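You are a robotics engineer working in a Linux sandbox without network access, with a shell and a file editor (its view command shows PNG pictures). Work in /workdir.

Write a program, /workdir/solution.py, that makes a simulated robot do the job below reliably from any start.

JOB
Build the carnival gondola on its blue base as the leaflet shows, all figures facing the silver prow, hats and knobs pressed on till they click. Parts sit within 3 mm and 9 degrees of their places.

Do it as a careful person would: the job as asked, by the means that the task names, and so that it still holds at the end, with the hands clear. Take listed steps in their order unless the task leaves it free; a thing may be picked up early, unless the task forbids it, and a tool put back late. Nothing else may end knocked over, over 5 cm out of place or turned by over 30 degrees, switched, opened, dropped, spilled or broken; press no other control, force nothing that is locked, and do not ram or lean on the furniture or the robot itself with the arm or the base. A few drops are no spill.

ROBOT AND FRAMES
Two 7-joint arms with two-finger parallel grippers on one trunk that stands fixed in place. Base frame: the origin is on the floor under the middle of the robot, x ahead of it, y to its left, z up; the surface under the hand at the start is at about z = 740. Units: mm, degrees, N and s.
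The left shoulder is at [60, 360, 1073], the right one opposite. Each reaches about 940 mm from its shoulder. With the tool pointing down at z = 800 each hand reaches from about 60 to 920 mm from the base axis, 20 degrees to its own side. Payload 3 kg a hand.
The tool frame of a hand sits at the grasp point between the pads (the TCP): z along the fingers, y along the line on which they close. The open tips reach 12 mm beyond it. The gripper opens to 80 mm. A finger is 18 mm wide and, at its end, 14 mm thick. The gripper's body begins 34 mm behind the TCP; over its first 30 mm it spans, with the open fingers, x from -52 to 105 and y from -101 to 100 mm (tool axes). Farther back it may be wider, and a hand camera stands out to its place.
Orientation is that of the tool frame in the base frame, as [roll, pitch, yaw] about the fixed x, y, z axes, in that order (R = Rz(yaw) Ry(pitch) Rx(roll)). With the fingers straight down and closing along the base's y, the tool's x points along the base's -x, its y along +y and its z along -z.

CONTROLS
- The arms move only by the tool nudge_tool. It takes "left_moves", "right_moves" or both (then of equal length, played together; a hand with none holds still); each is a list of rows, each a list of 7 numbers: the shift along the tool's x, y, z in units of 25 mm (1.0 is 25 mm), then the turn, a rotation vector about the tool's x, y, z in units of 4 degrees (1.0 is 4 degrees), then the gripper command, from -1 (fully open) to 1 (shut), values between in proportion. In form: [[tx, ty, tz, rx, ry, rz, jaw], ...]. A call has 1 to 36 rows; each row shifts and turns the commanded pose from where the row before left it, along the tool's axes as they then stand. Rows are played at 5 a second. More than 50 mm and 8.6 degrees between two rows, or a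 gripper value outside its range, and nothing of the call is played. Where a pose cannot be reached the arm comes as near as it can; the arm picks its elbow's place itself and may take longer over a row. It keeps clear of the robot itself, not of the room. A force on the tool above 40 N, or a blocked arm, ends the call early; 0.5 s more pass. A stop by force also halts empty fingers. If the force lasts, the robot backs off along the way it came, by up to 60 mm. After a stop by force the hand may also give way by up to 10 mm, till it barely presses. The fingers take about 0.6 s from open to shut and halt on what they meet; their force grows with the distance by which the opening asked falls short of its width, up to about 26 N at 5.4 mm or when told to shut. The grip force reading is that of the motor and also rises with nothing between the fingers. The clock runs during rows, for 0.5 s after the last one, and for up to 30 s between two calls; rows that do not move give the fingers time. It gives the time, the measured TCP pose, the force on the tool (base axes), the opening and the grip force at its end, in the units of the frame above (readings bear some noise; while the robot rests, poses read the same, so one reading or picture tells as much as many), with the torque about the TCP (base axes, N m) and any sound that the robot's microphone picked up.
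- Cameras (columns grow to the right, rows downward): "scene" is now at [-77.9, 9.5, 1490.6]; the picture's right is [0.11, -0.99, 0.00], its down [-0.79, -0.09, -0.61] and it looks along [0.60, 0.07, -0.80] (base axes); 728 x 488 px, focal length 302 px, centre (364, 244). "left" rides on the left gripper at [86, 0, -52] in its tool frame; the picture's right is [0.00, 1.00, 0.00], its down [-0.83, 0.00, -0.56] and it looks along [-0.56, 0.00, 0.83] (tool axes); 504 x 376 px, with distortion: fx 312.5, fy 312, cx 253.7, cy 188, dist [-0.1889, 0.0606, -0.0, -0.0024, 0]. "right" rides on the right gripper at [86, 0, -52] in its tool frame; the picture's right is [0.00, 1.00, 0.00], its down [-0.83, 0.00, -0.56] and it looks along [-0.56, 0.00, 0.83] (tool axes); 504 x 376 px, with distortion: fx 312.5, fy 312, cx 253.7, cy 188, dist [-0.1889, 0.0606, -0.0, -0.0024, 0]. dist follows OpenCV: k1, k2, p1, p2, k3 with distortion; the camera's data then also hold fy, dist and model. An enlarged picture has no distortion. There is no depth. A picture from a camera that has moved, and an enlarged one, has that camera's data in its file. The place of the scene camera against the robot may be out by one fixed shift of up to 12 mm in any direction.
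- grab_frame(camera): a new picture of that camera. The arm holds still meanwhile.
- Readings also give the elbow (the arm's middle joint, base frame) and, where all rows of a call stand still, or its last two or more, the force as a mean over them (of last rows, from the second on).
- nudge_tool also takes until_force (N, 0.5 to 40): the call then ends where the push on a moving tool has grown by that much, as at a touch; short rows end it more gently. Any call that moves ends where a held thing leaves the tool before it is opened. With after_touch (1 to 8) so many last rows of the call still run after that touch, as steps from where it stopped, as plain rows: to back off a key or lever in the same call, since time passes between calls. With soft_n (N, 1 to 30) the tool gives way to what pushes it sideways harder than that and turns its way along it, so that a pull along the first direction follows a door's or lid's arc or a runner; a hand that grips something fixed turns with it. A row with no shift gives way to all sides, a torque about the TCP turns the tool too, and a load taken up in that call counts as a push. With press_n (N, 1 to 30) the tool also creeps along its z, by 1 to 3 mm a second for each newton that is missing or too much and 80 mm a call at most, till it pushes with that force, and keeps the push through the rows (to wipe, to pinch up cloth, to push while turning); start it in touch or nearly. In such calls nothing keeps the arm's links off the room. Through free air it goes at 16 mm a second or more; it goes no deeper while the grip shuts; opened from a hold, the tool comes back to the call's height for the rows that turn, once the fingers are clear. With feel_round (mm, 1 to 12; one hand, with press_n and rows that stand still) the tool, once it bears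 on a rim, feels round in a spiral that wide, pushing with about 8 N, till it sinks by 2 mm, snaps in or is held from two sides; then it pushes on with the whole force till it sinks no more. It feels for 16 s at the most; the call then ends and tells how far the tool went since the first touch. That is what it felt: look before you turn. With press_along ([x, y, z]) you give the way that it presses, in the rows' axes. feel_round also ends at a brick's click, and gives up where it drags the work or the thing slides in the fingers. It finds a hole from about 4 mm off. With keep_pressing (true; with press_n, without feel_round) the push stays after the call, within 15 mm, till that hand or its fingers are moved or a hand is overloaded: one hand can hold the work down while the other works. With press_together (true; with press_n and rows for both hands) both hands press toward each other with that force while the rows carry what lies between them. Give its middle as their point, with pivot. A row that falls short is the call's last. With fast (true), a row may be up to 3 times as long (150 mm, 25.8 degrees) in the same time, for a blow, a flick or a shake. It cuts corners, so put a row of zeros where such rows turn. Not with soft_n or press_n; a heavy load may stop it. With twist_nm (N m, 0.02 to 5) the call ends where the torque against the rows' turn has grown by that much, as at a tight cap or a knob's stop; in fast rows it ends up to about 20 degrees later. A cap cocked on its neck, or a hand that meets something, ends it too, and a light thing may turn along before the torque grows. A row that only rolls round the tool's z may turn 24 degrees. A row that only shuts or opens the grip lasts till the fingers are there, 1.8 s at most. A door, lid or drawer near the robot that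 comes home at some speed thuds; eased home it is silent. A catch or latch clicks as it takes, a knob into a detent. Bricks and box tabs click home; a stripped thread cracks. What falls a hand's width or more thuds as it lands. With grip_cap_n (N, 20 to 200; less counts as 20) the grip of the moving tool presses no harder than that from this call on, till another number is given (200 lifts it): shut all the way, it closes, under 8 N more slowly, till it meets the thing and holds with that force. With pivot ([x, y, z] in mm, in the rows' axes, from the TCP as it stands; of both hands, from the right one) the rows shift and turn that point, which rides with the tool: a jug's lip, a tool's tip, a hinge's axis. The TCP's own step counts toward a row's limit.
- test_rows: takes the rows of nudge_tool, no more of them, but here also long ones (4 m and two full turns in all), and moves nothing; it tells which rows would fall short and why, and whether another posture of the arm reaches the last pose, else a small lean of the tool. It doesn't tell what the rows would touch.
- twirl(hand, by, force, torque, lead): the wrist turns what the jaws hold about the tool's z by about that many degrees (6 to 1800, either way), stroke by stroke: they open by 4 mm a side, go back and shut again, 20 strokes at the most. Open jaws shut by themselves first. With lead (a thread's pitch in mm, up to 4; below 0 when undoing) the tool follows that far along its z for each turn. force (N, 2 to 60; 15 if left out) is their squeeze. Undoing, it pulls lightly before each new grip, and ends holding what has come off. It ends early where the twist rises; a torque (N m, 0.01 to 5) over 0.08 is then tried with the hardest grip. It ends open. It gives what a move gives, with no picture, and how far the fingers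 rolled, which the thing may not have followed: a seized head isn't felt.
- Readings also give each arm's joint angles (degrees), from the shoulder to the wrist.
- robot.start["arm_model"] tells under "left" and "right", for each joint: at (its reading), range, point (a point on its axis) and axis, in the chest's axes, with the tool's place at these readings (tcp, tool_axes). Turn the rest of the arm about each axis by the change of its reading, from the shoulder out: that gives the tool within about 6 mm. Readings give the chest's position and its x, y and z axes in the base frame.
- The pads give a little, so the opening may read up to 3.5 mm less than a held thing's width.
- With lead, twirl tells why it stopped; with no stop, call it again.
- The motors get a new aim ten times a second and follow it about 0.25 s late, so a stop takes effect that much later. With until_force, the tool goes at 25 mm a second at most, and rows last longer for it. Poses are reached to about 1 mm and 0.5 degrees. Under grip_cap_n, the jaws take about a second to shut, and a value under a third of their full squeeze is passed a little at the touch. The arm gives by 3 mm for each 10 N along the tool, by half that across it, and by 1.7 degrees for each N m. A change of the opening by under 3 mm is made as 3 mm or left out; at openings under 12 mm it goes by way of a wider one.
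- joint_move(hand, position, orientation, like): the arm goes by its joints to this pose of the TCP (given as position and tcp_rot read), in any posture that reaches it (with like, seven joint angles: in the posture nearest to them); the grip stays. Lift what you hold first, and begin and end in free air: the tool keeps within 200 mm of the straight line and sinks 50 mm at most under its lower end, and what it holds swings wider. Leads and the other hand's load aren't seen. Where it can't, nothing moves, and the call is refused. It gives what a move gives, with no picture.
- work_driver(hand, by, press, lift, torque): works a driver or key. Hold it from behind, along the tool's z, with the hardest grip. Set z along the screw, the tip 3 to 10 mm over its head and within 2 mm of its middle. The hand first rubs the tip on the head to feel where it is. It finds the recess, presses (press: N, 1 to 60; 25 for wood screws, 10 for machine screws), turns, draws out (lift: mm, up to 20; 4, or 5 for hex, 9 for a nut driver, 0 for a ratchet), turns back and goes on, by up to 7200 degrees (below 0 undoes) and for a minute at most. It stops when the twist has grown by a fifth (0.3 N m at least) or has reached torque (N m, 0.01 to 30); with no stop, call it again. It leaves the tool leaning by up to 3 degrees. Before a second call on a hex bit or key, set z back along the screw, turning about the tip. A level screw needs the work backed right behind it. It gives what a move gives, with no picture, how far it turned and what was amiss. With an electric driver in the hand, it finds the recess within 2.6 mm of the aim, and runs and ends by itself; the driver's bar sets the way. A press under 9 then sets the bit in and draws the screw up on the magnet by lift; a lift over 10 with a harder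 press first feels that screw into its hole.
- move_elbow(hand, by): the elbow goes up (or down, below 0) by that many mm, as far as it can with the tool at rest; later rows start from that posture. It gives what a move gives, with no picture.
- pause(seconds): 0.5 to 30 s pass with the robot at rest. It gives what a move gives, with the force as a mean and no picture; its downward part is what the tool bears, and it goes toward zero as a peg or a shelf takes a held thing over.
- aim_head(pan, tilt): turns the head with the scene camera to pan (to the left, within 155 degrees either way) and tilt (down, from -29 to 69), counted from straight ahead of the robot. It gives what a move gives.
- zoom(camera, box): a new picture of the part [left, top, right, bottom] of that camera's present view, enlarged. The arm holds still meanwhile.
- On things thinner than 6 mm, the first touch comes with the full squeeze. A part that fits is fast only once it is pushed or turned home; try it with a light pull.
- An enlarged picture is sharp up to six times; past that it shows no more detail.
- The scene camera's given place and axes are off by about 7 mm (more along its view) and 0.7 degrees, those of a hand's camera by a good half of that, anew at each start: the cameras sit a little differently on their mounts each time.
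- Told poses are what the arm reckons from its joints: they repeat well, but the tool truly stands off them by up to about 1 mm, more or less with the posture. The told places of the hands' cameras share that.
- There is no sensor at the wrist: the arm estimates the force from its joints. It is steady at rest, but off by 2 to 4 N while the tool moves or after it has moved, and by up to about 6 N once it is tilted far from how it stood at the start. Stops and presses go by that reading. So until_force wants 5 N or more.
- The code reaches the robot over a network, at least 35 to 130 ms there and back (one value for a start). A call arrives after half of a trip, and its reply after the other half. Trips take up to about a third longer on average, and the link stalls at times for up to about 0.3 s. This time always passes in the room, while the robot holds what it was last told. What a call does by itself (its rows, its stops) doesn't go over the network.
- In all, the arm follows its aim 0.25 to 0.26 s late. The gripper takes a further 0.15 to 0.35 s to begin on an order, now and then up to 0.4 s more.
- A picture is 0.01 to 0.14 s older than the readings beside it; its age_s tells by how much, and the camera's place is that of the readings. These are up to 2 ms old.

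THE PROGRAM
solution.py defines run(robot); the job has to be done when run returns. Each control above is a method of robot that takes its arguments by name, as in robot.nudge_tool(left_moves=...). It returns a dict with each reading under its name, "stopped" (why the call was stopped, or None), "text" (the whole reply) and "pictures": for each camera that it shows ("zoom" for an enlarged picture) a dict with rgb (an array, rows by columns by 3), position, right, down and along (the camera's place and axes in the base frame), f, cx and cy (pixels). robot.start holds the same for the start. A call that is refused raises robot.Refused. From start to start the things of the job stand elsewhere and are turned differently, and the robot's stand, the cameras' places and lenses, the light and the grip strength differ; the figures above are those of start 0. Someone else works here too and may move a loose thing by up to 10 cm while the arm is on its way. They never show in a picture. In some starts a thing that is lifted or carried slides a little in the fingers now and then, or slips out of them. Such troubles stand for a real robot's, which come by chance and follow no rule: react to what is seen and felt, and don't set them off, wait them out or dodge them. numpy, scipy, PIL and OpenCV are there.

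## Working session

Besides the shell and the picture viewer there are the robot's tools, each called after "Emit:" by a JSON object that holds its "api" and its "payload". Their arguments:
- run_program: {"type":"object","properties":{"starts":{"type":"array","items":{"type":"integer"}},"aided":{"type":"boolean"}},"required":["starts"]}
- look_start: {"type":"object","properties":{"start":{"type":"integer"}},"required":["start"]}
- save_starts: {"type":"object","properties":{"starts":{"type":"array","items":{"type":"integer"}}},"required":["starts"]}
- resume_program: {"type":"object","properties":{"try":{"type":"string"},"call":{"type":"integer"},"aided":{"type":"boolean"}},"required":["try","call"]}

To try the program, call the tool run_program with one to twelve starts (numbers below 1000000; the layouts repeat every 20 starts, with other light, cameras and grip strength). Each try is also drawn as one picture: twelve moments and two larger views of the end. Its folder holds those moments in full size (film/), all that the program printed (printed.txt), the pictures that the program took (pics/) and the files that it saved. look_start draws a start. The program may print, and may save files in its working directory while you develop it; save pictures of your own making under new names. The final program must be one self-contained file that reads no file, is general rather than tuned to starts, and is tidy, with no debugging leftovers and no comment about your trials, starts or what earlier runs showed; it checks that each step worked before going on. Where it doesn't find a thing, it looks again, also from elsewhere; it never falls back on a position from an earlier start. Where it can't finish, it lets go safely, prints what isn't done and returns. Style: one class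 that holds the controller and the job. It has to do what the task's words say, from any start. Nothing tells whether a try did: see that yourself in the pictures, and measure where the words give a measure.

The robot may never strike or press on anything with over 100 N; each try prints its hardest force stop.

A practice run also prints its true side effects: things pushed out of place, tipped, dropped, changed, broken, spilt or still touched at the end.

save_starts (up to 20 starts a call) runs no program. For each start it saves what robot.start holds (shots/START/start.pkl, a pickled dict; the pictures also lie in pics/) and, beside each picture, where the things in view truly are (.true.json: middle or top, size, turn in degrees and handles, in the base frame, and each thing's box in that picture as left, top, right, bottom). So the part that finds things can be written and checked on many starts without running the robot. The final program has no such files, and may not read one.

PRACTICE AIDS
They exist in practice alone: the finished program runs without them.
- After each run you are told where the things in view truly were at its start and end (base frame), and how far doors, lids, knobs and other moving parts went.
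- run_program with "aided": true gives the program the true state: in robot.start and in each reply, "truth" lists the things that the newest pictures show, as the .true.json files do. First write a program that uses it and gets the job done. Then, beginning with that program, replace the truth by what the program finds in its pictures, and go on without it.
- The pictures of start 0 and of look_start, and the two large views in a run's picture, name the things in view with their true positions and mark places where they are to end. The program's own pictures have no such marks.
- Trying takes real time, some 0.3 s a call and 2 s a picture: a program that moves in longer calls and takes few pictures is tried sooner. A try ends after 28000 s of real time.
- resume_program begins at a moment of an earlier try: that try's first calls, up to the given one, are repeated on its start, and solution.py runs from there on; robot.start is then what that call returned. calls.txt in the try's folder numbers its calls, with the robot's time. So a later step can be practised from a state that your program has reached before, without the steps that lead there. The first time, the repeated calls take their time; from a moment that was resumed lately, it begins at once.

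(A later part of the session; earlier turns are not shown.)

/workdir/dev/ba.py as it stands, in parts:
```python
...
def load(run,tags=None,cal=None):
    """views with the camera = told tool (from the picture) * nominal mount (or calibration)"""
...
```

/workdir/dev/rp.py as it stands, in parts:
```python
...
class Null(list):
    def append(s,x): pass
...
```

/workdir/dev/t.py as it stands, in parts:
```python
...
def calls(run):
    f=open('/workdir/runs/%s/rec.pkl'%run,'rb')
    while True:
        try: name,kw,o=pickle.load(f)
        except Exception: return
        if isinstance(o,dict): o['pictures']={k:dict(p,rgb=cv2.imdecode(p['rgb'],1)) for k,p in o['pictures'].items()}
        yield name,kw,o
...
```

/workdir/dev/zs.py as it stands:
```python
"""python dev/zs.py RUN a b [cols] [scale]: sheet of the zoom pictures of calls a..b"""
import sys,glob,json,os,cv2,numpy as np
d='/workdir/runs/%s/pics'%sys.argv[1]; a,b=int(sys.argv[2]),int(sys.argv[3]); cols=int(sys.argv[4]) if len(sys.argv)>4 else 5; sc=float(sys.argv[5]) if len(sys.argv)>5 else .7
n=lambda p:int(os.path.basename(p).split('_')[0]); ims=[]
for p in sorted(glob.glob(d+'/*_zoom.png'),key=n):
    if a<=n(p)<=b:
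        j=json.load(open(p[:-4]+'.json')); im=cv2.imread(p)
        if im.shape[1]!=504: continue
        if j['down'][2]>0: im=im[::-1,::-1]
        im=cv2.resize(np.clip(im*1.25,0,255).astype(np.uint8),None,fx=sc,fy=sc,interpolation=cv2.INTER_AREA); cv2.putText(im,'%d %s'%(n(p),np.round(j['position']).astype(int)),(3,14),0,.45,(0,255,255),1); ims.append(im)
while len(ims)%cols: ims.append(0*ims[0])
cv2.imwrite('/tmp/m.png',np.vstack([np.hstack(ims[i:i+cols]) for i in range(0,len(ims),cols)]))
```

```bash
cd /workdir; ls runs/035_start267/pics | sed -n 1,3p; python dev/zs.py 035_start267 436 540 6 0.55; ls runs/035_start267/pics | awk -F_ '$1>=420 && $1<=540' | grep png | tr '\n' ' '
```

```text
000_left.json
000_left.png
000_right.json
426_zoom.png 427_zoom.png 430_zoom.png 431_zoom.png 436_zoom.png 437_zoom.png 448_zoom.png 459_zoom.png 460_zoom.png 464_zoom.png 465_zoom.png 470_zoom.png 471_zoom.png 483_zoom.png 499_zoom.png 502_zoom.png 507_zoom.png 508_zoom.png 509_zoom.png 510_zoom.png 511_zoom.png 512_zoom.png 518_zoom.png 523_zoom.png 526_zoom.png 530_zoom.png 533_zoom.png 536_zoom.png 
```

View /tmp/m.png

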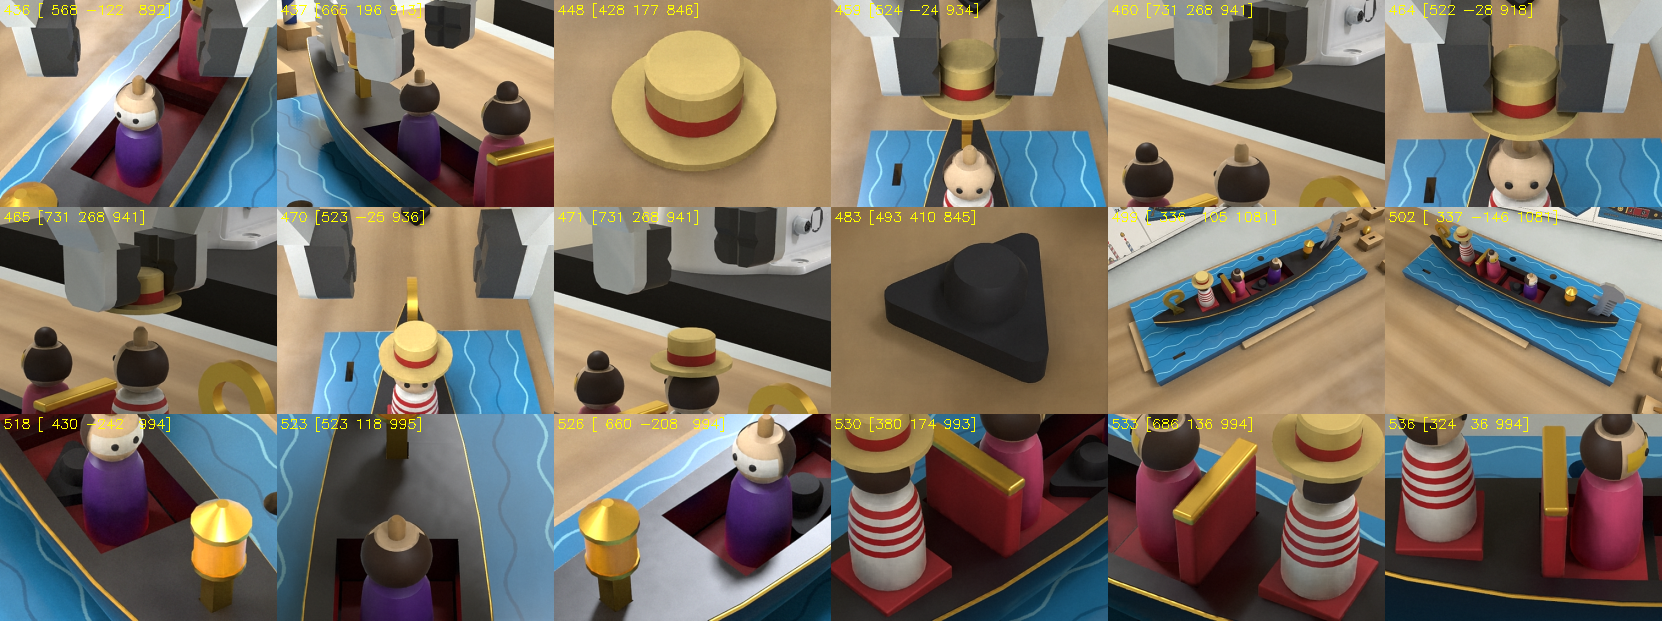

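```bash
cd /workdir && for r in 026 029 030 031 032 033 034 035; do for d in runs/${r}_*; do f=$d/printed.txt; [ -f $d/log.txt ] && f=$d/log.txt; s=$(grep -h "slipped" $f | sed 's/.*the \(.*\) slipped.*/\1/' | tr '\n' ','); echo "$(basename $d): $s"; done; done | grep -v ': $'; ls -d runs/0{26,29,30,31,32,33,34,35}_* | wc -l
```

```text
026_start115: first knob,
026_start118: gondolier,red pole,blue pole,
026_start132: gentleman,gentleman,straw hat,
029_start209: straw hat,
030_start210: gondolier,gondolier,second knob,
030_start211: red pole,
030_start213: hull,curl,
030_start214: gentleman,
030_start216: gondolier,
031_start223: seat,seat,
032_start231: black hat,red pole,
033_start240: lantern,
033_start241: gondolier,second knob,
034_start249: lady,black hat,
034_start255: seat,
034_start257: oar,
035_start259: second knob,
035_start260: second knob,
035_start264: black hat,
035_start265: black hat,
035_start267: black hat,second knob,
80
```

```bash
cd /workdir && cat dev/t.py dev/rec.py dev/cases.py dev/main.py dev/cl.py; ls runs/03[0-3]*/rec.pkl 2>/dev/null | wc -l; ls -la runs/033_start236 | head -20
```

```text
import os,sys,pickle,glob,time,json
import numpy as np, cv2
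np.set_printoptions(precision=2,suppress=True,linewidth=200)
for _f in sorted(glob.glob('/workdir/src/*.py')): exec(compile(open(_f).read(),_f,'exec'))
def told(p):
    return frame(Rotation.from_matrix(np.array([p['right'],p['down'],p['along']]).T).as_matrix(),p['position'])
def toolpose(st,h): return frame(Rotation.from_euler('xyz',st[h+'_tcp_rot'],degrees=True).as_matrix(),st[h+'_position'])
def pv(T): return np.r_[T[:3,3],np.degrees(Rotation.from_matrix(T[:3,:3]).as_rotvec())]
def draw(v,bodies,others=(),sc=1,flip=True,label='',gain=1.0,n=500):
    im=cv2.resize(np.clip(v.rgb[:,:,::-1]*float(gain),0,255).astype(np.uint8),None,fx=sc,fy=sc,interpolation=cv2.INTER_CUBIC)
    for b in bodies:
        P,px,nr=outline(v,b,n)
        for p in ((px+.5)*sc-.5).round().astype(int): im[p[1],p[0]]=(0,255,0)
    if flip: im=np.ascontiguousarray(im[::-1,::-1])
    cv2.putText(im,label,(3,12),0,0.45,(0,255,255),1)
    return im
def sheet(ims,cols,out='/tmp/m.png'):
    h=max(i.shape[0] for i in ims); w=max(i.shape[1] for i in ims)
    M=np.zeros((-(-len(ims)//cols)*h,min(cols,len(ims))*w,3),np.uint8)
    for k,i in enumerate(ims): M[k//cols*h:k//cols*h+i.shape[0],k%cols*w:k%cols*w+i.shape[1]]=i
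    cv2.imwrite(out,M)
def rect(v,T,xr,yr,s,grid=10,gain=1.3):
    """picture laid on the xy plane of T, y up"""
    X,Y=np.meshgrid(np.arange(xr[0],xr[1],1/s),np.arange(yr[1],yr[0],-1/s))
    px=project(v,apply(T,np.dstack([X,Y,0*X]))).astype(np.float32)
    im=np.clip(cv2.remap(v.rgb.astype(np.float32),px,None,cv2.INTER_CUBIC)[:,:,::-1]*gain,0,255).astype(np.uint8).copy()
    if grid:
        for x in range(int(np.ceil(xr[0]/grid))*grid,int(xr[1]),grid):
            cv2.putText(im,str(x),(int((x-xr[0])*s)-6,10),0,.33,(0,255,255),1)
            for y in range(int(np.ceil(yr[0]/grid))*grid,int(yr[1]),grid): cv2.drawMarker(im,(round((x-xr[0])*s),round((yr[1]-y)*s)),(0,255,0),0,3)
        for y in range(int(np.ceil(yr[0]/grid))*grid,int(yr[1]),grid): cv2.putText(im,str(y),(0,int((yr[1]-y)*s)+3),0,.33,(0,255,255),1)
    return im

def calls(run):
    f=open('/workdir/runs/%s/rec.pkl'%run,'rb')
    while True:
        try: name,kw,o=pickle.load(f)
        except Exception: return
        if isinstance(o,dict): o['pictures']={k:dict(p,rgb=cv2.imdecode(p['rgb'],1)) for k,p in o['pictures'].items()}
        yield name,kw,o
class End(BaseException): pass
class Replay:
    class Refused(Exception): pass
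    def __init__(s,run): s.it=calls(run); s.start=next(s.it)[2]; s.n=0; s.seen=[]
    def __getattr__(s,name):
        def call(**kw):
            s.n+=1
            try: n,k,o=next(s.it)
            except StopIteration: raise End('log over at %d %s'%(s.n,name))
            if n!=name: raise End('diverged at %d: %s, log has %s'%(s.n,name,n))
            s.seen.append((n,k,o))
            if isinstance(o,str): raise s.Refused(o)
            s.last=o; return o
        return call
def RUN(k): return '010_start0' if k==0 else '011_start%d'%k if k<11 else '012_start%d'%k
def data(k): return pickle.load(open('/workdir/runs/%s/data.pkl'%RUN(k),'rb'))
TN={'gondola hull':'hull','red seat':'seat','pink lady figure':'lady','purple gentleman figure':'gentleman','striped gondolier figure':'gondolier','silver prow comb':'comb','gold stern curl':'curl','wooden oar':'oar','little lantern':'lantern','red striped pole':'red pole','blue striped pole':'blue pole','straw hat':'straw hat','black hat':'black hat','gold knob':'first knob'}
def mkview(d,scene=()): return make_view(d['rgb'],d['camera'],d['f'],d['centre'],scene,tools=d['tools'])
def ready(k,V=None):
    """builder after get_ready, replayed from the collection run"""
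    r=Replay(RUN(k)); j=GondolaBuilder(r); j.travel=lambda *a,**kw:None; it=r.it
    def skip():
        for c in it:
            if c[0]=='joint_move' or (c[0]=='nudge_tool' and np.abs(np.array(list(c[1].values())[0])[:,:6]).max()>1e-6): j.note(c[2]); continue
            yield c
    r.it=skip(); pic=j.picture
    if V is not None: j.picture=lambda *a:(V.append(pic(*a)),V[-1])[1]
    j.get_ready(); return j
def SHOW(*a): pass
def snap(path):
    st,a=pickle.load(open(path,'rb')); j=GondolaBuilder.__new__(GondolaBuilder); j.__dict__.update(st); j.robot=r=Replay.__new__(Replay); r.n=0; r.seen=[]
    r.it=iter(pickle.load(open(path+'.calls','rb')) if os.path.exists(path+'.calls') else []); return j,a
def thumb(v,bodies=(),w=460,h=345,**kw): return draw(v,bodies,sc=min(w/v.size[0],h/v.size[1]),**kw)
def put(j,h,T):
    h.aim=T; j.reading=dict(j.reading); j.reading[h.name+'_joint angles']=np.degrees(postures(h.arm,[T])[0][0]); j.reading[h.name+'_position']=T[:3,3]; j.reading[h.name+'_tcp_rot']=Rotation.from_matrix(T[:3,:3]).as_euler('xyz',degrees=True)
def staged(name,dx=0,dy=0):
    """builder (layout 19, shifted) with all parts before `name` seated"""
    j,_=snap('/workdir/dev/snap119.pkl'); j.board.mesh=mesh(board_shell(),20); j.board.patch_pose=None; S=shift(dx,dy,0)
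    j.set_base(S@j.base.pose); j.leaflet.pose=S@j.leaflet.pose
    for p in j.parts: p.pose=S@p.pose
    fresh=kit()
    for p,q in zip(j.parts,fresh):
        for k,v in vars(q).items():
            if k not in ('pose','parent'): setattr(p,k,v)
    for h,o in zip(j.hands,j.hands[::-1]): h.other=o; h.side=np.sign(h.arm.points[0,1])
    for h in j.hands: put(j,h,j.resting_place(h)); h.tried=[]
    for p in j.parts:
        if p.name==name: return j,p
        p.pose=p.parent.pose@p.seat; p.done=True
import pickle,time,os,sys,traceback
np.set_printoptions(precision=2,suppress=True,linewidth=220)
def pv(T): return np.r_[T[:3,3],np.degrees(Rotation.from_matrix(T[:3,:3]).as_rotvec())]
class Rec:
    """records all calls; pictures are kept as PNG bytes"""
    def __init__(s,robot):
        s._r=robot; s.start=robot.start; s.Refused=robot.Refused; s._f=open('rec.pkl','wb'); s.n=0; s._put('start',{},robot.start)
    def _put(s,name,kw,o):
        if isinstance(o,dict):
            o=dict(o); o['pictures']={k:dict(p,rgb=cv2.imencode('.png',np.asarray(p['rgb'],np.uint8),[cv2.IMWRITE_PNG_COMPRESSION,1])[1]) for k,p in (o.get('pictures') or {}).items()}
        pickle.dump((name,kw,o),s._f); s._f.flush()
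    def __getattr__(s,name):
        def call(**kw):
            s.n+=1
            try: o=getattr(s._r,name)(**kw)
            except s.Refused as e: s._put(name,kw,str(e)); print('   REFUSED',s.n,name,e); raise
            s._put(name,kw,o); s.last=o
            extra=[l for l in o['text'].split('\n') if l and not l.startswith(('left_','right_','chest','head','t:','stops so far')) and 'joints allow' not in l] if name!='zoom' else []
            if extra: print('   #',s.n,name,extra)
            return o
        return call
CAP=2500
BIASED={}
CASES={247:(None,{'seat':[(40,65,0,'thin')]}),244:(None,{'seat':[(40,65,0,'thin')]})}
_N=[0]; os.makedirs('show',exist_ok=True)
def SHOW(views,bodies,label=''):
    ims=[]
    for v in views:
        sc=min(376/v.size[1],700/v.size[0]); im=cv2.resize(np.clip(v.rgb[:,:,::-1]*1.3,0,255).astype(np.uint8),None,fx=sc,fy=sc,interpolation=cv2.INTER_AREA)
        for b,c in zip(bodies,[(0,255,0),(255,255,0),(255,0,255),(255,0,255)]+[(0,255,0)]*20):
            for p in ((outline(v,b,400)[1]+.5)*sc-.5).round().astype(int): im[min(p[1],im.shape[0]-1),min(p[0],im.shape[1]-1)]=c
        ims.append(np.pad(im[::-1,::-1],[(0,377-im.shape[0]),(0,2),(0,0)]))
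    im=np.ascontiguousarray(np.hstack(ims)); _N[0]+=1
    cv2.putText(im,'%d %s %s'%(_N[0],bodies[0].name,label),(3,370),0,.6,(0,255,255),1); cv2.imwrite('show/%03d_%s.png'%(_N[0],bodies[0].name.replace(' ','')),im)
_START=int(os.getcwd().split('start')[-1]) if 'start' in os.getcwd() else -1
_R=np.random.default_rng(abs(_START))
def BIAS(k):
    if k>=BIASED.get(_START,(0,0))[1] or _START not in BIASED: return np.eye(4)
    a=_R.uniform(0,6.3); d=BIASED[_START][0]*np.array([np.cos(a),np.sin(a)]); print('   bias',d); return shift(*d)
def sabotage(j,todo):
    """dev: lets a part fall after it is picked. todo: name -> (height, tilt, roll) at a free place, or ('seat', height, dx, dy), or a list of such"""
    pick=j.pick; todo={k:v if isinstance(v,list) else [v] for k,v in todo.items()}
    def g(part,plan):
        if todo.get(part.name) and todo[part.name][0][0]=='hull':
            s=todo[part.name].pop(0); hull=j.parts[0]; old=[(p,p.pose) for p in j.parts]; hull.measured=False
            j.locate([hull]); P=j.plan_direct(hull); pick(hull,P); P.goal=j.base.pose@hull.seat@shift(s[1],s[2],s[4])@turn(z=s[3]); j.set_down(hull,P)
            for p,x in old: p.pose=x
            print('Trouble: SABOTAGE hull')
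        if todo.get(part.name) and len(todo[part.name][0])==4 and todo[part.name][0][0]!='seat' and todo[part.name][0][3]=='thin':
            old=part.grips; part.grips=old[:1]; plan=j.plan_direct(part) or j.plan_upright(part); part.grips=old
        pick(part,plan); hand=plan.hand
        if not todo.get(part.name): return
        s=todo[part.name].pop(0)
        if s[0]=='belief':
            C=j.base.pose@shift(s[1],s[2])@turn(z=s[3])@inv(j.base.pose); j.set_base(C@j.base.pose); plan.goal=C@plan.goal
            for p in j.parts:
                if p is not part and p.pose is not None and apply(p.pose,p.mesh.corners)[:,2].min()>j.table+5: p.pose=C@p.pose
            print('Trouble: SABOTAGE belief'); return
        if s[0]=='seat': tool=shift(s[2],s[3],part.depth+s[1])@j.goals(part)[0]@inv(hand.hold) if 0 else shift(s[2],s[3],part.depth+s[1])@plan.goal@inv(hand.hold)
        elif s[0]=='here': tool=shift(s[2],s[3],s[1])@hand.aim
        else:
            T=np.array([shift(*p+s[0]*UP)@turn(z=w)@DOWN@turn(y=s[1])@turn(x=s[2]) for p in j.free_places(part)[:1] for w in range(10,360,40)])
            tool=T[postures(hand.arm,T)[1].argmin()]
        j.travel(hand,tool); hand.load=None; j.set_jaw(hand,60); j.forget(part); raise RuntimeError('SABOTAGE '+part.name)
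    j.pick=g
_recognise=recognise
def recognise(views,part,reach,ground):
    a=[Record(**{**{k:x for k,x in vars(v).items() if k not in('packed','eye','grippers')},'scene':[body_at(b,b.pose) for b in v.scene if b.pose is not None]}) for v in views],part.name,part.pose,reach,ground
    r=_recognise(views,part,reach,ground)
    if r[0]<CLEARLY or r[1][2,2]<.97:
        os.makedirs('recog',exist_ok=True); pickle.dump((*a,r),open('recog/%03d_%s.pkl'%(len(os.listdir('recog')),part.name.replace(' ','')),'wb'))
    return r
def run(robot):
    sys.stdout=open('log.txt','w',buffering=1); cv2.setNumThreads(1)
    j=GondolaBuilder(Rec(robot)); only,todo=CASES.get(_START,(None,{}))
    sabotage(j,todo)
    if only:
        add=j.add; j.add=lambda p:add(p) if p.name in only else None
    note=j.note
    def capped(r):
        if time.process_time()>CAP: raise KeyboardInterrupt('CPU CAP')
        note(r)
    j.note=capped
    try: j.build()
    except (Exception,KeyboardInterrupt): traceback.print_exc(file=sys.stdout)
    print('END not done:',[p.name for p in j.parts if not p.done and (not only or p.name in only)],'t',j.reading['t'],'cpu %.0f'%time.process_time())
    sys.stdout=sys.__stdout__; print(' '*3000)
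"""python dev/cl.py RUN hand first last : calls of a run"""
import pickle,sys,numpy as np
run,h,a,b=sys.argv[1:5]; f=open('/workdir/runs/%s/rec.pkl'%run,'rb')
for i in range(int(b)+1):
    n,k,o=pickle.load(f)
    if i>=int(a) and n!='zoom':
        w=k.get('hand') or ','.join('%s%d'%(x[0],len(v)) for x,v in k.items() if 'moves' in x)
        print(i,n[:5],w,*([o] if isinstance(o,str) else [o[h+'_position'],o[h+'_wrist_force'],o[h+'_width'],o[h+'_gripper_force'],*([np.round(o[h+'_joint angles']).astype(int)] if len(sys.argv)>5 else [])]))
30
total 57696
drwxr-xr-x   6 agent agent     4096 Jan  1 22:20 .
drwxr-xr-x 181 agent agent     4096 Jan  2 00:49 ..
-rw-r--r--   1 agent agent    15574 Jan  1  1970 calls.txt
drwxr-xr-x   2 agent agent     4096 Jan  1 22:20 film
-rw-r--r--   1 agent agent  1462859 Jan  1  1970 film.png
-rw-r--r--   1 agent agent    16942 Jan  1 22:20 log.txt
drwxr-xr-x   2 agent agent    20480 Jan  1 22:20 pics
-rw-r--r--   1 agent agent     3001 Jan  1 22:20 printed.txt
-rw-r--r--   1 agent agent 57397900 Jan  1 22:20 rec.pkl
drwxr-xr-x   2 agent agent     4096 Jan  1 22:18 recog
drwxr-xr-x   2 agent agent     4096 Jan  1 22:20 show
-rw-r--r--   1 agent agent   122075 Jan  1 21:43 solution.py
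```

```bash
cd /workdir && cat > dev/slips.py <<'E'
import pickle,sys,glob,re,os,numpy as np
np.set_printoptions(precision=0,suppress=True,linewidth=200)
for d in sorted(glob.glob('runs/0[1-3]*')):
    if not os.path.exists(d+'/log.txt'): continue
    L=open(d+'/log.txt').read().split('\n'); ev=[]
    for i,l in enumerate(L):
        m=re.match(r'Trouble: the (.*) slipped',l)
        if m:
            c=[re.match(r'\s*# (\d+) (\w+) (.*)',x) for x in L[max(0,i-3):i]]; c=[x for x in c if x]
            nxt=[x for x in L[i:] if x.startswith('   inspect '+m[1])]
            good=[x for x in nxt if float(x.split('[')[0].split()[-1])>.45]
            ev.append((m[1],int(c[-1][1]) if c else None,c[-1][2] if c else None,c[-1][3][:90] if c else None,good[0].split('[')[1] if good else None))
    if not ev: continue
    R=[]
    if os.path.exists(d+'/rec.pkl'):
        f=open(d+'/rec.pkl','rb')
        while True:
            try: n,k,o=pickle.load(f)
            except Exception: break
            if isinstance(o,dict): o.pop('pictures',0)
            R.append((n,k,o))
    for name,c,kind,text,where in ev:
        print(os.path.basename(d),name,c,kind,'->',where)
        if R and c and c<len(R):
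            n,k,o=R[c]; h=k.get('hand') or [x for x in k if 'moves' in x][0][:-6] if n!='pause' else None
            if h:
                p=R[c-1][2]; print('      from',np.array(p[h+'_position']),'to',np.array(o[h+'_position']),'dt %.1f'%(o['t']-p['t']),text)
E
python dev/slips.py
```

```text
017_start40 lantern 414 joint_move ->  703.3   -95.33  746.64   89.54   71.66 -116.53]
017_start43 gentleman 463 nudge_tool ->  689.   -184.19  750.09  -93.42   31.81   53.68]
017_start43 gentleman 519 joint_move -> 440.47 -68.48 759.85  19.86  62.43  -2.94]
017_start43 blue pole 785 nudge_tool ->  468.32 -315.66  754.34   -0.96   -0.06  -21.65]
017_start43 second knob 972 nudge_tool ->  494.77 -302.68  754.34   37.17  -45.12  -37.77]
017_start43 second knob 1027 nudge_tool ->  339.24  -84.    755.97  -41.22 -108.8  -114.84]
021_start40 gentleman 436 nudge_tool -> 525.83   1.52 783.1   46.97 -20.27 -14.37]
021_start52 gentleman 376 joint_move ->  507.87  199.61  761.56  122.42    4.22 -112.06]
022_start61 gondolier 955 joint_move -> 502.93 -39.15 760.19  94.62 -26.47 -50.89]
022_start61 gondolier 988 joint_move -> 292.56 -28.27 749.53  55.75  76.7  -31.92]
022_start61 straw hat 1140 joint_move -> 468.86  53.77 748.94  -0.08  -0.03  13.76]
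022_start61 second knob 2156 joint_move ->  577.57 -207.56  821.39  -27.61  -20.78   98.37]
022_start61 second knob 2635 joint_move -> 574.08 120.84 755.81  35.9  -84.04 -43.21]
025_start101 second knob 796 nudge_tool -> 573.3  220.11 757.52  70.16 -56.27  -8.23] clash 0.00
025_start101 second knob 827 nudge_tool -> 572.11 216.39 757.51  75.55  98.68 124.35] clash 0.00
026_start115 first knob 604 nudge_tool ->  537.65 -316.83  755.99   -2.58 -101.24  -81.52] 
026_start118 gondolier 315 joint_move -> 550.97 234.06 762.38 103.66 -38.    91.02] 
026_start118 red pole 632 joint_move ->  642.15 -270.98  756.22  -73.27   28.89   25.98] 
026_start118 blue pole 726 nudge_tool ->  568.36 -364.72  754.33   -0.01   -0.07    5.71] 
026_start132 gentleman 429 nudge_tool -> 516.94 -38.62 792.38  56.96  52.8  -34.95] 
026_start132 gentleman 458 nudge_tool -> 525.77 -49.01 784.2   25.55  44.46 -53.79] 
026_start132 straw hat 517 nudge_tool -> 684.78 294.45 737.83  -0.2    0.06   0.2 ] 
027_start119 black hat 448 joint_move -> 649.43  40.77 750.69   0.48 161.31  11.15] 
027_start139 lantern 444 joint_move -> None
027_start142 hull 127 joint_move -> 398.05 -21.72 751.14   0.09  -0.25 -97.27] 
028_start119 gentleman 371 joint_move -> 510.12 184.44 761.32 -94.22  -2.15  -8.41] 
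      from [375. 234. 894.] to [420. 154. 895.] dt 1.7 ['heard: thud', 'stopped (right hand): the held thing left the tool; the commanded pose is
028_start119 gentleman 439 joint_move -> 340.47 -65.97 761.28  71.78  71.56 -63.93] 
      from [404. 104. 886.] to [443.  57. 886.] dt 1.8 ['stopped (right hand): the held thing left the tool; the commanded pose is now the measur
028_start119 black hat 583 joint_move -> 633.75  22.14 749.42 145.01 -32.39  79.3 ] 
      from [530.  49. 890.] to [527. -47. 889.] dt 1.5 ['stopped (left hand): the held thing left the tool; the commanded pose is now the measure
028_start119 black hat 625 joint_move ->  431.52   60.12  760.14 -142.02  -39.76  -75.36] 
      from [538.  77. 892.] to [475. 114. 891.] dt 1.3 ['heard: thud', 'stopped (right hand): the held thing left the tool; the commanded pose is
030_start210 gondolier 329 joint_move -> 810.84 422.3  750.72  93.91   4.78   2.07] 
      from [779. 161. 904.] to [779. 161. 903.] dt 0.7 ['heard: thud', 'stopped (left hand): the held thing left the tool; the commanded pose is 
030_start210 gondolier 362 nudge_tool -> 810.54 422.96 750.66  92.03  19.82 -10.64] 
      from [813. 384. 755.] to [814. 385. 774.] dt 1.8 ['stopped in row 7 (left hand): the held thing left the tool; the commanded pose is now th
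030_start210 second knob 804 nudge_tool -> 482.2    8.52 750.14  -0.06   0.05  12.07] 
      from [491.  23. 858.] to [490.  24. 817.] dt 1.4 ['stopped in row 5 (right hand): the held thing left the tool; the commanded pose is now t
030_start211 red pole 537 joint_move ->  545.24 -193.84  756.26  -72.16   43.2    53.1 ] 
      from [ 533. -265.  908.] to [ 546. -189.  909.] dt 1.7 ['stopped (left hand): the held thing left the tool; the commanded pose is now the measure
030_start213 hull 125 nudge_tool -> 396.64 -20.76 750.53   0.39  -0.68 -89.24] 
      from [396. -20. 825.] to [396. -20. 840.] dt 1.3 ['stopped in row 2 (left hand): the held thing left the tool; the commanded pose is now th
030_start213 curl 202 joint_move -> 533.8  -63.17 781.61 -77.85 -38.39 -41.88] 
      from [ 524. -140.  882.] to [527. -40. 882.] dt 1.5 ['stopped (left hand): the held thing left the tool; the commanded pose is now the measure
030_start214 gentleman 378 joint_move -> None
      from [551. 269. 906.] to [569. 177. 907.] dt 1.8 ['heard: thud', 'stopped (left hand): the held thing left the tool; the commanded pose is 
030_start216 gondolier 334 nudge_tool -> 456.93 145.95 763.66  49.06  81.01 -21.58] 
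      from [432. 240. 833.] to [431. 240. 885.] dt 1.4 ['stopped in row 4 (right hand): the held thing left the tool; the commanded pose is now t
032_start231 black hat 471 joint_move ->  574.74   46.93  776.22  -27.23 -177.79   -0.01] 
      from [530. 151. 891.] to [529.  62. 892.] dt 1.3 ['stopped (left hand): the held thing left the tool; the commanded pose is now the measure
032_start231 red pole 779 nudge_tool ->  381.8  -133.22  755.19  -83.36   55.24   75.73] 
      from [353. -54. 804.] to [354. -54. 846.] dt 1.2 ['stopped in row 4 (right hand): the held thing left the tool; the commanded pose is now t
033_start240 lantern 293 joint_move ->  541.63 -170.54  754.3   -97.26  -54.87  111.56] 
      from [ 618. -200.  930.] to [ 571. -128.  930.] dt 1.7 ['heard: thud, thud', 'stopped (right hand): the held thing left the tool; the commanded p
033_start241 gondolier 442 nudge_tool -> 420.61 306.4  759.93  39.49 103.66 -97.02] 
      from [462. 246. 832.] to [462. 246. 903.] dt 1.9 ['stopped in row 5 (right hand): the held thing left the tool; the commanded pose is now t
033_start241 second knob 893 nudge_tool ->  392.96   44.93  756.21  -43.67 -103.67 -106.8 ] 
      from [394.  60. 806.] to [394.  59. 917.] dt 2.3 ['heard: thud', 'stopped in row 8 (right hand): the held thing left the tool; the commande
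```

```bash
cd /workdir && cat src/4_arm.py
```

```text
# -------------------------------------------------------------------------------------------- arms
# These functions take many poses, or many rows of joint angles, at once.

DOWN = np.diag([-1.0, 1.0, -1.0, 1.0])
MOUNT = frame(np.array([[0, 1, 0], [-0.8271, 0, -0.56205], [-0.56205, 0, 0.8271]]).T, (86.4, 0, -52.1))


def make_arm(model, chest):
    axes = unit(model["axis"]) @ chest[:3, :3].T
    skews = np.cross(np.eye(3), axes[:, None])
    tool = chest @ frame(Rotation.from_matrix(np.transpose(model["tool_axes"])).as_matrix(), model["tcp"])
    return Record(zero=np.radians(model["at"]), limits=np.radians(model["range"]), axes=axes, skews=skews,
                  squares=skews @ skews, points=apply(chest, model["point"]), tool=tool)


def times(matrices, vectors):
    return (matrices @ vectors[..., None])[..., 0]


def forward(arm, joints):
    """The tool's poses, and a point on each joint's axis with its direction."""
    change = (joints - arm.zero)[..., None, None]
    links = np.tile(np.eye(4), (len(joints), 7, 1, 1))
    links[..., :3, :3] += np.sin(change) * arm.skews + (1 - np.cos(change)) * arm.squares
    links[..., :3, 3] = arm.points - times(links[..., :3, :3], arm.points)
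    for k in range(1, 7):
        links[:, k] = links[:, k - 1] @ links[:, k]
    turns = links[..., :3, :3]
    return links[:, 6] @ arm.tool, times(turns, arm.points) + links[..., :3, 3], times(turns, arm.axes)


def strain(arm, joints):
    """How far each joint is from where it is at ease: upper arm unrolled, all well inside their ranges."""
    low, high = arm.limits.T
    return 4 * (joints - np.clip(joints, low + 0.4, high - 0.4)) + joints * [0, 0, 1, 0, 0.15, 0, 0]


def postures(arm, poses, joints=None):
    """Joint angles that reach the poses with the elbow up, and how awkward they are (infinite if out of reach)."""
    poses = np.asarray(poses)
    low, high = arm.limits.T + [[0.1], [-0.1]]
    low[3] = np.radians(36)

    def miss(tools):
        turns = Rotation.from_matrix(poses[:, :3, :3] @ tools[:, :3, :3].swapaxes(1, 2)).as_rotvec()
        return np.c_[(poses[:, :3, 3] - tools[:, :3, 3]) / 300, turns]

    ease = 0.3 if joints is None else 0.0
    if joints is None:
        wrists = poses[:, :3, 3] - 200 * poses[:, :3, 2] - arm.points[0]
        joints = np.tile([0, 0.2, 0, 2.0, 0, 0.95, -0.8], (len(poses), 1))
        joints[:, 0] = np.arctan2(wrists[:, 1], wrists[:, 0]) * np.sign(arm.axes[0, 2])
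        tools, _, axes = forward(arm, joints)
        joints[:, 6] += (miss(tools)[:, 3:] * axes[:, 6]).sum(1)
    for step in range(28):
        joints = np.clip(joints, low, high)
        tools, points, axes = forward(arm, joints)
        error = miss(tools)
        slopes = np.concatenate([np.cross(axes, tools[:, None, :3, 3] - points) / 300, axes], 2)
        change = -strain(arm, joints) * ease * (step < 18)
        rest = error - times(slopes.swapaxes(1, 2), change)
        change += (slopes @ np.linalg.solve(slopes.swapaxes(1, 2) @ slopes + 1e-3 * np.eye(6), rest[..., None]))[..., 0]
        joints = joints + change / np.maximum(1.0, np.abs(change).max(1, keepdims=True) / 0.5)
    awkward = (strain(arm, joints) ** 2).sum(1) + 0.04 * (joints[:, 6] - arm.limits[6].mean()) ** 2
    awkward += 6 * np.maximum(1.0 - joints[:, 3], 0) ** 2 + 2 * np.maximum(0.3 - joints[:, 5], 0) ** 2
    centres, radii = arm_balls(arm, joints)
    from_other_foot = (np.linalg.norm(centres[..., :2] - arm.points[0, :2] * [1, -1], axis=2) - radii).min(1)
    possible = (np.abs(error).max(1) < 2e-3) & (np.abs(joints[:, 2]) < 1.1) & (from_other_foot > 155)
    return joints, np.where(possible, awkward, np.inf)


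def headroom(arm, pose, joints):
    """How far an arm can lift its tool straight up from a pose."""
    rises = np.arange(0, 500, 10)
    _, awkward = postures(arm, [shift(z=rise + 10) @ pose for rise in rises], np.tile(joints, (len(rises), 1)))
    return rises[np.argmax(np.r_[np.isinf(awkward[:-1]), True])]


def crossing(arm, ends, seeds, level, stride):
    """Steps between two poses that keep to a level if they can: their poses and postures, and all postures passed."""
    (first, last), _ = postures(arm, ends, np.array(seeds))
    length = max(gap(*ends)[0], 90 * np.abs(last - first).max())
    count = 1 + max(int(length / stride), 2 * (ends[:, 2, 3].min() < level - 1))
    seeds = np.linspace(first, last, count + 1)
    poses = forward(arm, seeds)[0]
    straight = poses.copy()
    straight[:, :3, 3] = np.maximum(np.linspace(*ends[:, :3, 3], count + 1), [-np.inf, -np.inf, level])
    poses[[0, -1]] = straight[[0, -1]] = ends
    joints, awkward = postures(arm, straight, seeds)
    reached = np.isfinite(awkward)
    poses[reached], seeds[reached] = straight[reached], joints[reached]
    return poses, seeds, np.vstack([np.linspace(a, b, 3 + int(length / count / 18)) for a, b in zip(seeds, seeds[1:])])


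def arm_balls(arm, joints):
    """Centres and radii of balls that enclose the arm and, last of all, the hand."""
    tools, points, axes = forward(arm, joints)
    shoulder, upper, elbow, wrist, flange = points[:, [0, 2, 3, 4, 6]].swapaxes(0, 1)
    back, outward, up = np.sign(arm.points[0, 1]) * axes[:, 4:].swapaxes(0, 1)
    balls = [(shoulder, 100), ((shoulder + upper) / 2, 80), (upper, 90), (elbow, 105), (wrist + 270 * back, 70),
             (wrist + 180 * back - 15 * outward, 75), (wrist + 90 * back - 65 * outward, 65), (wrist, 60),
             (wrist - 75 * outward, 65), (flange + 150 * up, 58), (flange + 95 * up, 60)]
    for x, y, z, radius in ((0, 40, -130, 58), (0, -40, -130, 58), (0, 0, -65, 58), (0, 68, -67, 50),
                            (0, -68, -67, 50), (85, 0, -66, 32), (0, 36, -12, 36), (0, -36, -12, 36)):
        balls.append((tools[:, :3] @ [x, y, z, 1.0], radius))
    return np.stack([centre for centre, _ in balls], 1), np.array([radius for _, radius in balls])


def arm_gaps(arm, joints, other_arm, other_joints, with_hands=True):
    """The room that each posture leaves to the other arm; that between the two hands may be left out."""
    centres, radii = arm_balls(arm, joints)
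    others, other_radii = arm_balls(other_arm, np.atleast_2d(other_joints))
    gaps = np.linalg.norm(centres[:, :, None] - others[:, None], axis=3) - radii[:, None] - other_radii
    if not with_hands:
        gaps[:, 11:, 11:] = np.inf
    return gaps.min((1, 2))


def behind_arm(arm, joints, eye, point):
    """Whether an arm, its hand left out, stands between an eye and a point."""
    (centres,), radii = arm_balls(arm, joints[None])
    return np.any(np.linalg.norm(np.linspace(eye, point, 20)[:, None] - centres[:11], axis=2) < radii[:11])


# --------------------------------------------------------------------------------------- clearance
# A relief gives the height of things over each square mm of the table. What lies above it is clear,
# and so is the way straight up from there.

RELIEF_CORNER, RELIEF_SIZE = np.array([0, -800]), np.array([1200, 1600])
SPARE = 16  # by how much the fingers open beyond a part's width where there is room


def relief_patch(body):
    """The corner and the heights of the relief of one body."""
    triangles = apply(body.pose, body.mesh.corners)[body.mesh.faces]
    normals = body.mesh.normals @ body.pose[:3, :3].T
    corner = np.floor(triangles[..., :2].min((0, 1))).astype(int) - 32
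    heights = np.zeros(np.ceil(triangles[..., :2].max((0, 1))).astype(int) + 33 - corner, np.float32)
    for triangle, normal in zip(triangles - [*corner, 0], normals):
        if normal[2] > 0.02:
            cells = np.round(triangle[:, :2]).astype(np.int32)
            low, high = cells.min(0), cells.max(0) + 1
            inside = cv2.fillConvexPoly(np.zeros(high - low, np.uint8), (cells - low)[:, ::-1], 1)
            x, y = np.ogrid[low[0]:high[0], low[1]:high[1]]
            z = (normal @ triangle[0] - normal[0] * x - normal[1] * y) / normal[2]
            window = heights[low[0]:high[0], low[1]:high[1]]
            window[:] = np.maximum(window, inside * z.clip(triangle[:, 2].min(), triangle[:, 2].max()))
    return corner, heights


def relief(bodies, margin, floor):
    """The relief of the bodies over a floor, each widened by a margin."""
    heights = np.full(RELIEF_SIZE, floor, np.float32)
    disc = (np.hypot(*np.mgrid[-margin:margin + 1, -margin:margin + 1]) < margin + 0.3).astype(np.uint8)
    for body in bodies:
        if getattr(body, "patch_pose", None) is not body.pose:
            body.patch_corner, bare = relief_patch(body)
            body.patch_pose, body.patches = body.pose, {0: bare}
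        if margin not in body.patches:
            body.patches[margin] = cv2.dilate(body.patches[0], disc)
        patch, start = body.patches[margin], body.patch_corner - RELIEF_CORNER
        low, high = np.maximum(start, 0), np.minimum(start + patch.shape, RELIEF_SIZE)
        if np.all(high > low):
            window = heights[tuple(map(slice, low, high))]
            np.maximum(window, patch[tuple(map(slice, low - start, high - start))], out=window)
    return heights


def height_at(heights, points):
    x, y = (np.clip((points[..., k] - (RELIEF_CORNER[k] - 0.5)).astype(np.int32), 0, RELIEF_SIZE[k] - 1)
            for k in (0, 1))
    return heights[x, y]


def sunk(heights, poses, points):
    """How deep the points, taken to each of the poses, dip into a relief; below 0 they are clear by so much."""
    clouds = (apply(pose, points) for pose in poses)
    return np.array([(height_at(heights, cloud) - cloud[:, 2]).max() for cloud in clouds])


def arm_sunk(heights, arm, joints):
    centres, radii = arm_balls(arm, joints)
    spokes = np.r_[circle(0.8, -0.6, sides=8), [-UP]]
    cloud = centres[:, 3:11, None] + radii[3:11, None, None] * spokes
    return (height_at(heights, cloud) - cloud[..., 2]).max((1, 2))


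def probes(shape, spacing):
    """Points along the sharp edges of a mesh and over its faces."""
    edges = shape.corners[shape.edges[shape.sharp]]
    along = [np.linspace(a, b, 2 + int(np.linalg.norm(b - a) / spacing)) for a, b in edges]
    return np.unique(np.vstack([shape.skin, shape.corners, *along]).round(1), axis=0)


def finger_poses(width):
    return [turn(z=side) @ shift(y=width / 2) for side in (0, 180)]


@functools.lru_cache
def finger_probes(width):
    return np.vstack([apply(pose, FINGER_PROBES) for pose in finger_poses(width)])


def fingers_apart(one, other):
    """Whether the fingertips of two hands that both hold a part keep out of each other's way."""
    x, y, z = np.abs(apply(shift(z=-3) @ one.hold @ inv(other.hold), finger_probes(other.grip.width)[::3])).T
    return not np.any((x < 12) & (z < 12) & (y > one.grip.width / 2 - 3) & (y < one.grip.width / 2 + 25))


def hands_gap(one, other):
    """The least room between two hands that both hold a part, while either of them opens and draws back."""
    def cloud(plan, spares, backs):
        points = np.vstack([PALM_PROBES, *(finger_probes(plan.grip.width + spare) for spare in spares)])
        return np.vstack([apply(inv(plan.hold) @ shift(z=-back), points) for back in backs])

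    def room(staying, leaving):
        tree = KDTree(cloud(staying, [0], [0]))
        return tree.query(cloud(leaving, (0, SPARE), (0, 10, 25)), distance_upper_bound=16)[0].min()

    return min(room(one, other), room(other, one))


FINGER_PROBES, PALM_PROBES = probes(FINGER, 2.5), probes(PALM, 7)
```

```bash
cd /workdir && python - <<'E'
import glob,os,re
d='runs/035_start260'
z=[l.split() for l in open(d+'/calls.txt')]
zc=[int(l[0]) for l in z if l[3] in('zoom','grab_frame')]
ps=sorted(int(os.path.basename(p).split('_')[0]) for p in glob.glob(d+'/pics/*.png') if not os.path.basename(p).startswith('000'))
print(len(zc),len(ps)); print([(a,b) for a,b in zip(zc,ps) if 640<a<765])
E
python dev/zs.py 035_start260 700 810 6 0.55
```

```text
639 639
[(644, 691), (645, 692), (648, 695), (649, 696), (654, 702), (655, 703), (672, 720), (678, 726), (681, 729), (686, 735), (689, 738), (694, 743), (701, 750), (704, 753), (709, 758), (712, 761), (715, 765), (722, 772), (723, 773), (724, 774), (725, 775), (726, 776), (727, 777), (731, 781), (734, 784), (739, 789), (749, 800), (752, 803), (756, 807), (757, 808), (758, 809), (759, 810), (760, 811), (761, 812)]
```

View /tmp/m.png

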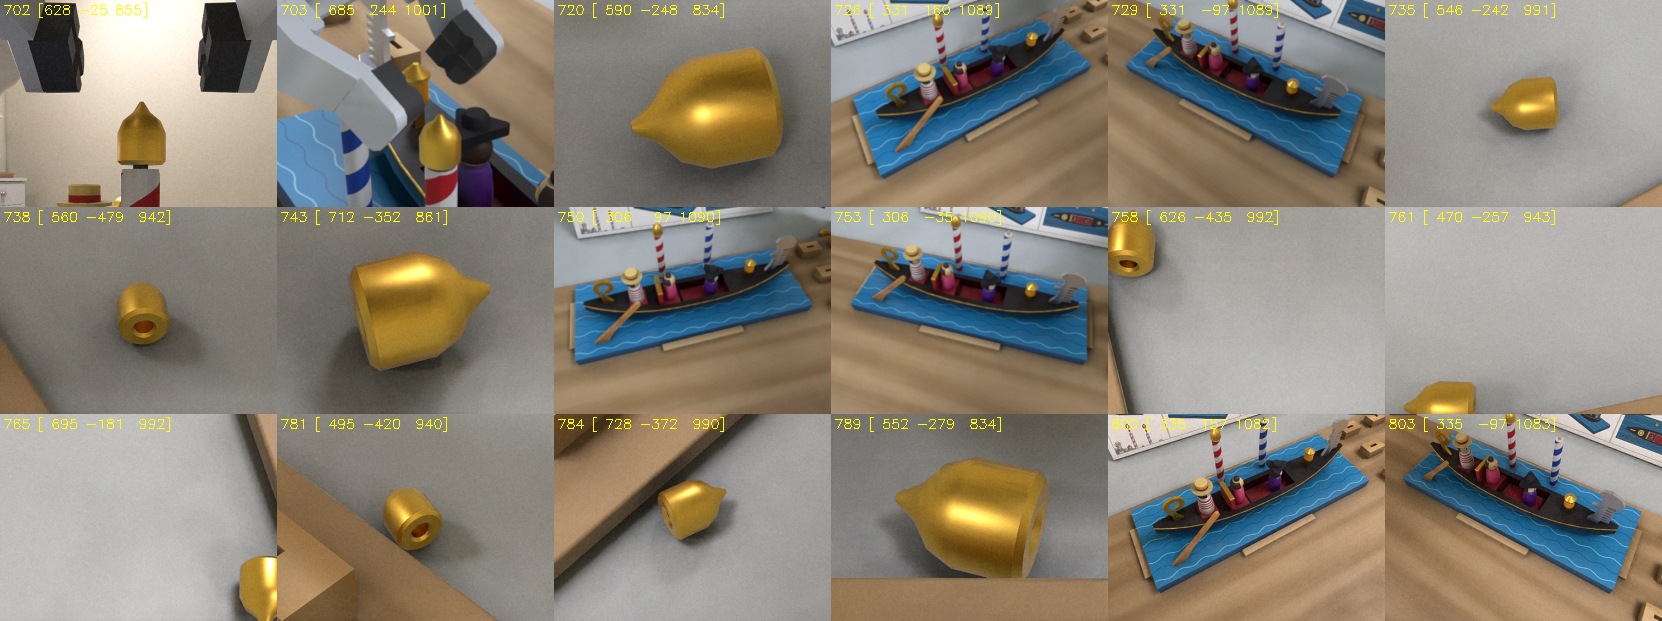

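```bash
cd /workdir && for d in runs/0{26,29,30,31,32,33,34,35}_*; do f=$d/printed.txt; [ -f $d/log.txt ] && f=$d/log.txt; grep -h "^Trouble" $f | grep -v slipped | uniq -c | sed "s|^|$(basename $d) |" | cut -c1-150; done
```

```text
026_start116       1 Trouble: the first knob does not sit in the fingers as it should
026_start116       1 Trouble: maximum recursion depth exceeded
026_start116       1 Trouble: the first knob does not go in
026_start116       9 Trouble: there is no way to grip the second knob
026_start117       1 Trouble: the seat is not where it was
026_start119       1 Trouble: the lantern does not go in
026_start119      16 Trouble: no clear way
026_start120       2 Trouble: the hull does not go in
026_start131       1 Trouble: the second knob is not where it was
029_start200       1 Trouble: the fingers missed the straw hat
029_start201       1 Trouble: the lantern does not go in
029_start204       1 Trouble: the fingers missed the first knob
029_start206       1 Trouble: the black hat is not where it was
029_start207       1 Trouble: the arm fell short
029_start207       1 Trouble: the fingers met something beside the first knob
030_start213       7 Trouble: there is no way to grip the curl
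030_start214       1 Trouble: stopped (left hand): the held thing left the tool; the commanded pose is now the measured one
030_start214       3 Trouble: the gentleman is not to be seen
030_start217       1 Trouble: the hull is not where it was
031_start220       1 Trouble: the fingers missed the straw hat
031_start221       1 Trouble: the seat is not where it was
031_start222       1 Trouble: the first knob is not where it was
031_start223       1 Trouble: the seat is not where it was
031_start223       1 Trouble: stopped (right hand): the held thing left the tool; the commanded pose is now the measured one
031_start227       1 Trouble: the oar does not go in
031_start228       1 Trouble: the lantern does not go in
032_start231       1 Trouble: the red pole does not go in
032_start232       1 Trouble: the fingers met something beside the second knob
032_start233       1 Trouble: the hull is not where it was
032_start242       1 Trouble: SABOTAGE seat
032_start243       1 Trouble: the seat is not where it was
032_start246       1 Trouble: SABOTAGE seat
033_start237       1 Trouble: the first knob is not where it was
033_start240       1 Trouble: the fingers met something beside the lantern
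033_start244       1 Trouble: the seat is not where it was
033_start244       1 Trouble: SABOTAGE seat
033_start244       1 Trouble: the seat is not to be seen
033_start247       1 Trouble: the hull is not where it was
033_start247       1 Trouble: SABOTAGE seat
033_start247       1 Trouble: the arm fell short
033_start248       1 Trouble: the blue pole does not go in
034_start250       1 Trouble: the first knob is not where it was
034_start254       1 Trouble: the hull is not where it was
034_start257       1 Trouble: the seat is not where it was
035_start260       1 Trouble: the fingers met something beside the second knob
035_start260       1 Trouble: the fingers missed the second knob
035_start260       3 Trouble: the second knob is not to be seen
035_start262       1 Trouble: the oar does not go in
035_start267      11 Trouble: there is no way to grip the black hat
035_start267       1 Trouble: the fingers met something beside the first knob
035_start267      12 Trouble: there is no way to grip the black hat
035_start268       1 Trouble: the arm fell short
```

```bash
cd /workdir && grep -n -B8 -A14 "met something" runs/032_start232/log.txt | cut -c1-330; ls -la runs/032_start232/rec.pkl; grep -n -B6 -A8 "met something" runs/033_start240/log.txt | cut -c1-330
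```

```text
155-   inspect first knob 2 1.11 [580.02  14.95 860.84  -0.08  -0.2   12.09] 
156-   touch right [-0.03 -0.05  0.44  0.1  -0.1   0.1 ] [2.2, 0.0, 0.9]
157-   press 12 False [-1.53 -1.75  1.24  0.4  -0.3   0.1 ] [1.4, -1.3, 11.8]
158-   # 656 nudge_tool ['heard: snap']
159-   press 19 True [-0.33 -1.15  2.94  0.5  -0.5   0.1 ] [2.1, -0.8, 18.7]
160-PLAN second knob haul right 4.2 32 39 tilts [0, 0] call 657
161-   pregrasp 0.75 [-0.15  0.79 -2.59]
162-   # 664 nudge_tool ["stopped in row 12 (right hand): the force on the tool changed by as much as was asked; the commanded pose now lies on the row's line, as far along as the tool got"]
163:Trouble: the fingers met something beside the second knob
164-   base [532.83 -19.32 766.51  -0.     0.   -89.86] [0.64 0.66]
165-   inspect second knob 2 1.15 [ 544.78 -335.01  758.45   40.36  -85.2   -52.31] 
166-PLAN second knob haul right 4.61 31 38 tilts [20, 20] call 680
167-   pregrasp 1.25 [ 0.17  0.39 -0.2 ]
168-   grip 17.3 18 [ 0.28  0.12 -0.1  -0.03 -0.    0.17]
169-   inspect second knob 2 1.13 [ 347.89   72.43  758.45   -7.52 -106.69  -96.52] 
170-PLAN second knob direct right 3.18 34 34 tilts [45, 44] call 709
171-   pregrasp 1.16 [-0.44 -0.57 -0.68]
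172-   grip 13.2 14 [ 0.57 -0.25 -0.   -0.17 -0.14  0.07]
173-   size_up 0.98 [0.76 0.79 0.7  0.59] moved [-0.74 -0.47  0.   -0.03 -0.11 -0.31] drift [-0.04  0.84 -0.69] rel [-0.69 -0.1  25.68  0.17 -1.04 -0.  ] par [ 0.54  0.05  0.22  0.39 -0.96 -0.16]
174-   size_up 1.01 [0.8  0.8  0.79 0.68] moved [0.29 0.33 0.25 0.09 0.02 0.21] drift [ 0.06  0.81 -0.78] rel [-0.12  0.15 13.19  0.16  0.04  0.  ] par [ 0.41 -0.04  0.03  0.2  -0.89 -0.25]
175-   in 1.19 [-0.95 -0.62 -0.75 -0.06  0.12 -0.32] [2.9, 0.7, 5.0]
176-   size_up 1.11 [0.84 0.76 0.64 0.63] moved [-0.17  0.23  1.45 -0.22 -0.51 -0.7 ] drift [0.57 2.15 0.08] rel [-0.32  0.15  1.24 -0.54  0.26 -0.  ] par [ 0.26 -0.16  0.24 -0.3  -0.22 -0.54]
177-   DONE second knob 1.29 0.6 t 1149.8
-rw-r--r-- 1 agent agent 63127771 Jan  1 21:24 runs/032_start232/rec.pkl
76-   pregrasp 0.88 [ 0.91 -0.19  1.04]
77-   grip 47.0 48 [-0.08 -0.16 -1.85 -0.21  0.11 -0.08]
78-   inspect lantern 2 0.82 [ 348.68  -46.5   754.22   56.92   96.76 -112.88] 
79-PLAN lantern direct left 3.06 34 34 tilts [43, 45] call 347
80-   pregrasp 0.78 [ 0.08 -0.88  0.67]
81-   # 353 nudge_tool ["stopped in row 11 (left hand): the force on the tool changed by as much as was asked; the commanded pose now lies on the row's line, as far along as the tool got"]
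82:Trouble: the fingers met something beside the lantern
83-   base [534.23  31.35 765.3   -0.     0.   -89.82] [0.72 0.7 ]
84-   inspect lantern 2 0.9 [348.93 -47.16 754.17  76.45 -44.59  22.6 ] 
85-PLAN lantern direct right 3.54 34 34 tilts [28, 60] call 368
86-   pregrasp 0.99 [-0.36  0.76  1.7 ]
87-   grip 13.6 14 [-0.82 -0.75 -1.06  0.16  0.04 -0.27]
88-   size_up 1.02 [0.85 0.69 0.56 0.75] moved [-2.19 -0.76  1.18 -0.87  4.6   1.83] drift [-0.69 -1.57 -0.55] rel [-2.11 -0.2  33.15 -1.01  4.85  1.62] par [0.55 0.15 0.07 0.24 0.24 0.27]
89-   size_up 1.02 [0.86 0.66 0.7  0.77] moved [ 0.63 -0.66  0.28 -0.82 -1.13 -0.36] drift [-0.48 -1.7  -0.37] rel [ 0.89 -0.55 19.27 -0.79 -0.96 -0.54] par [ 0.85  0.46 -0.13  0.36  0.31  0.38]
90-   in 0.1 [-0.25  0.02 -0.53 -0.17  0.1   0.35] [-1.8, -0.6, 2.9]
```

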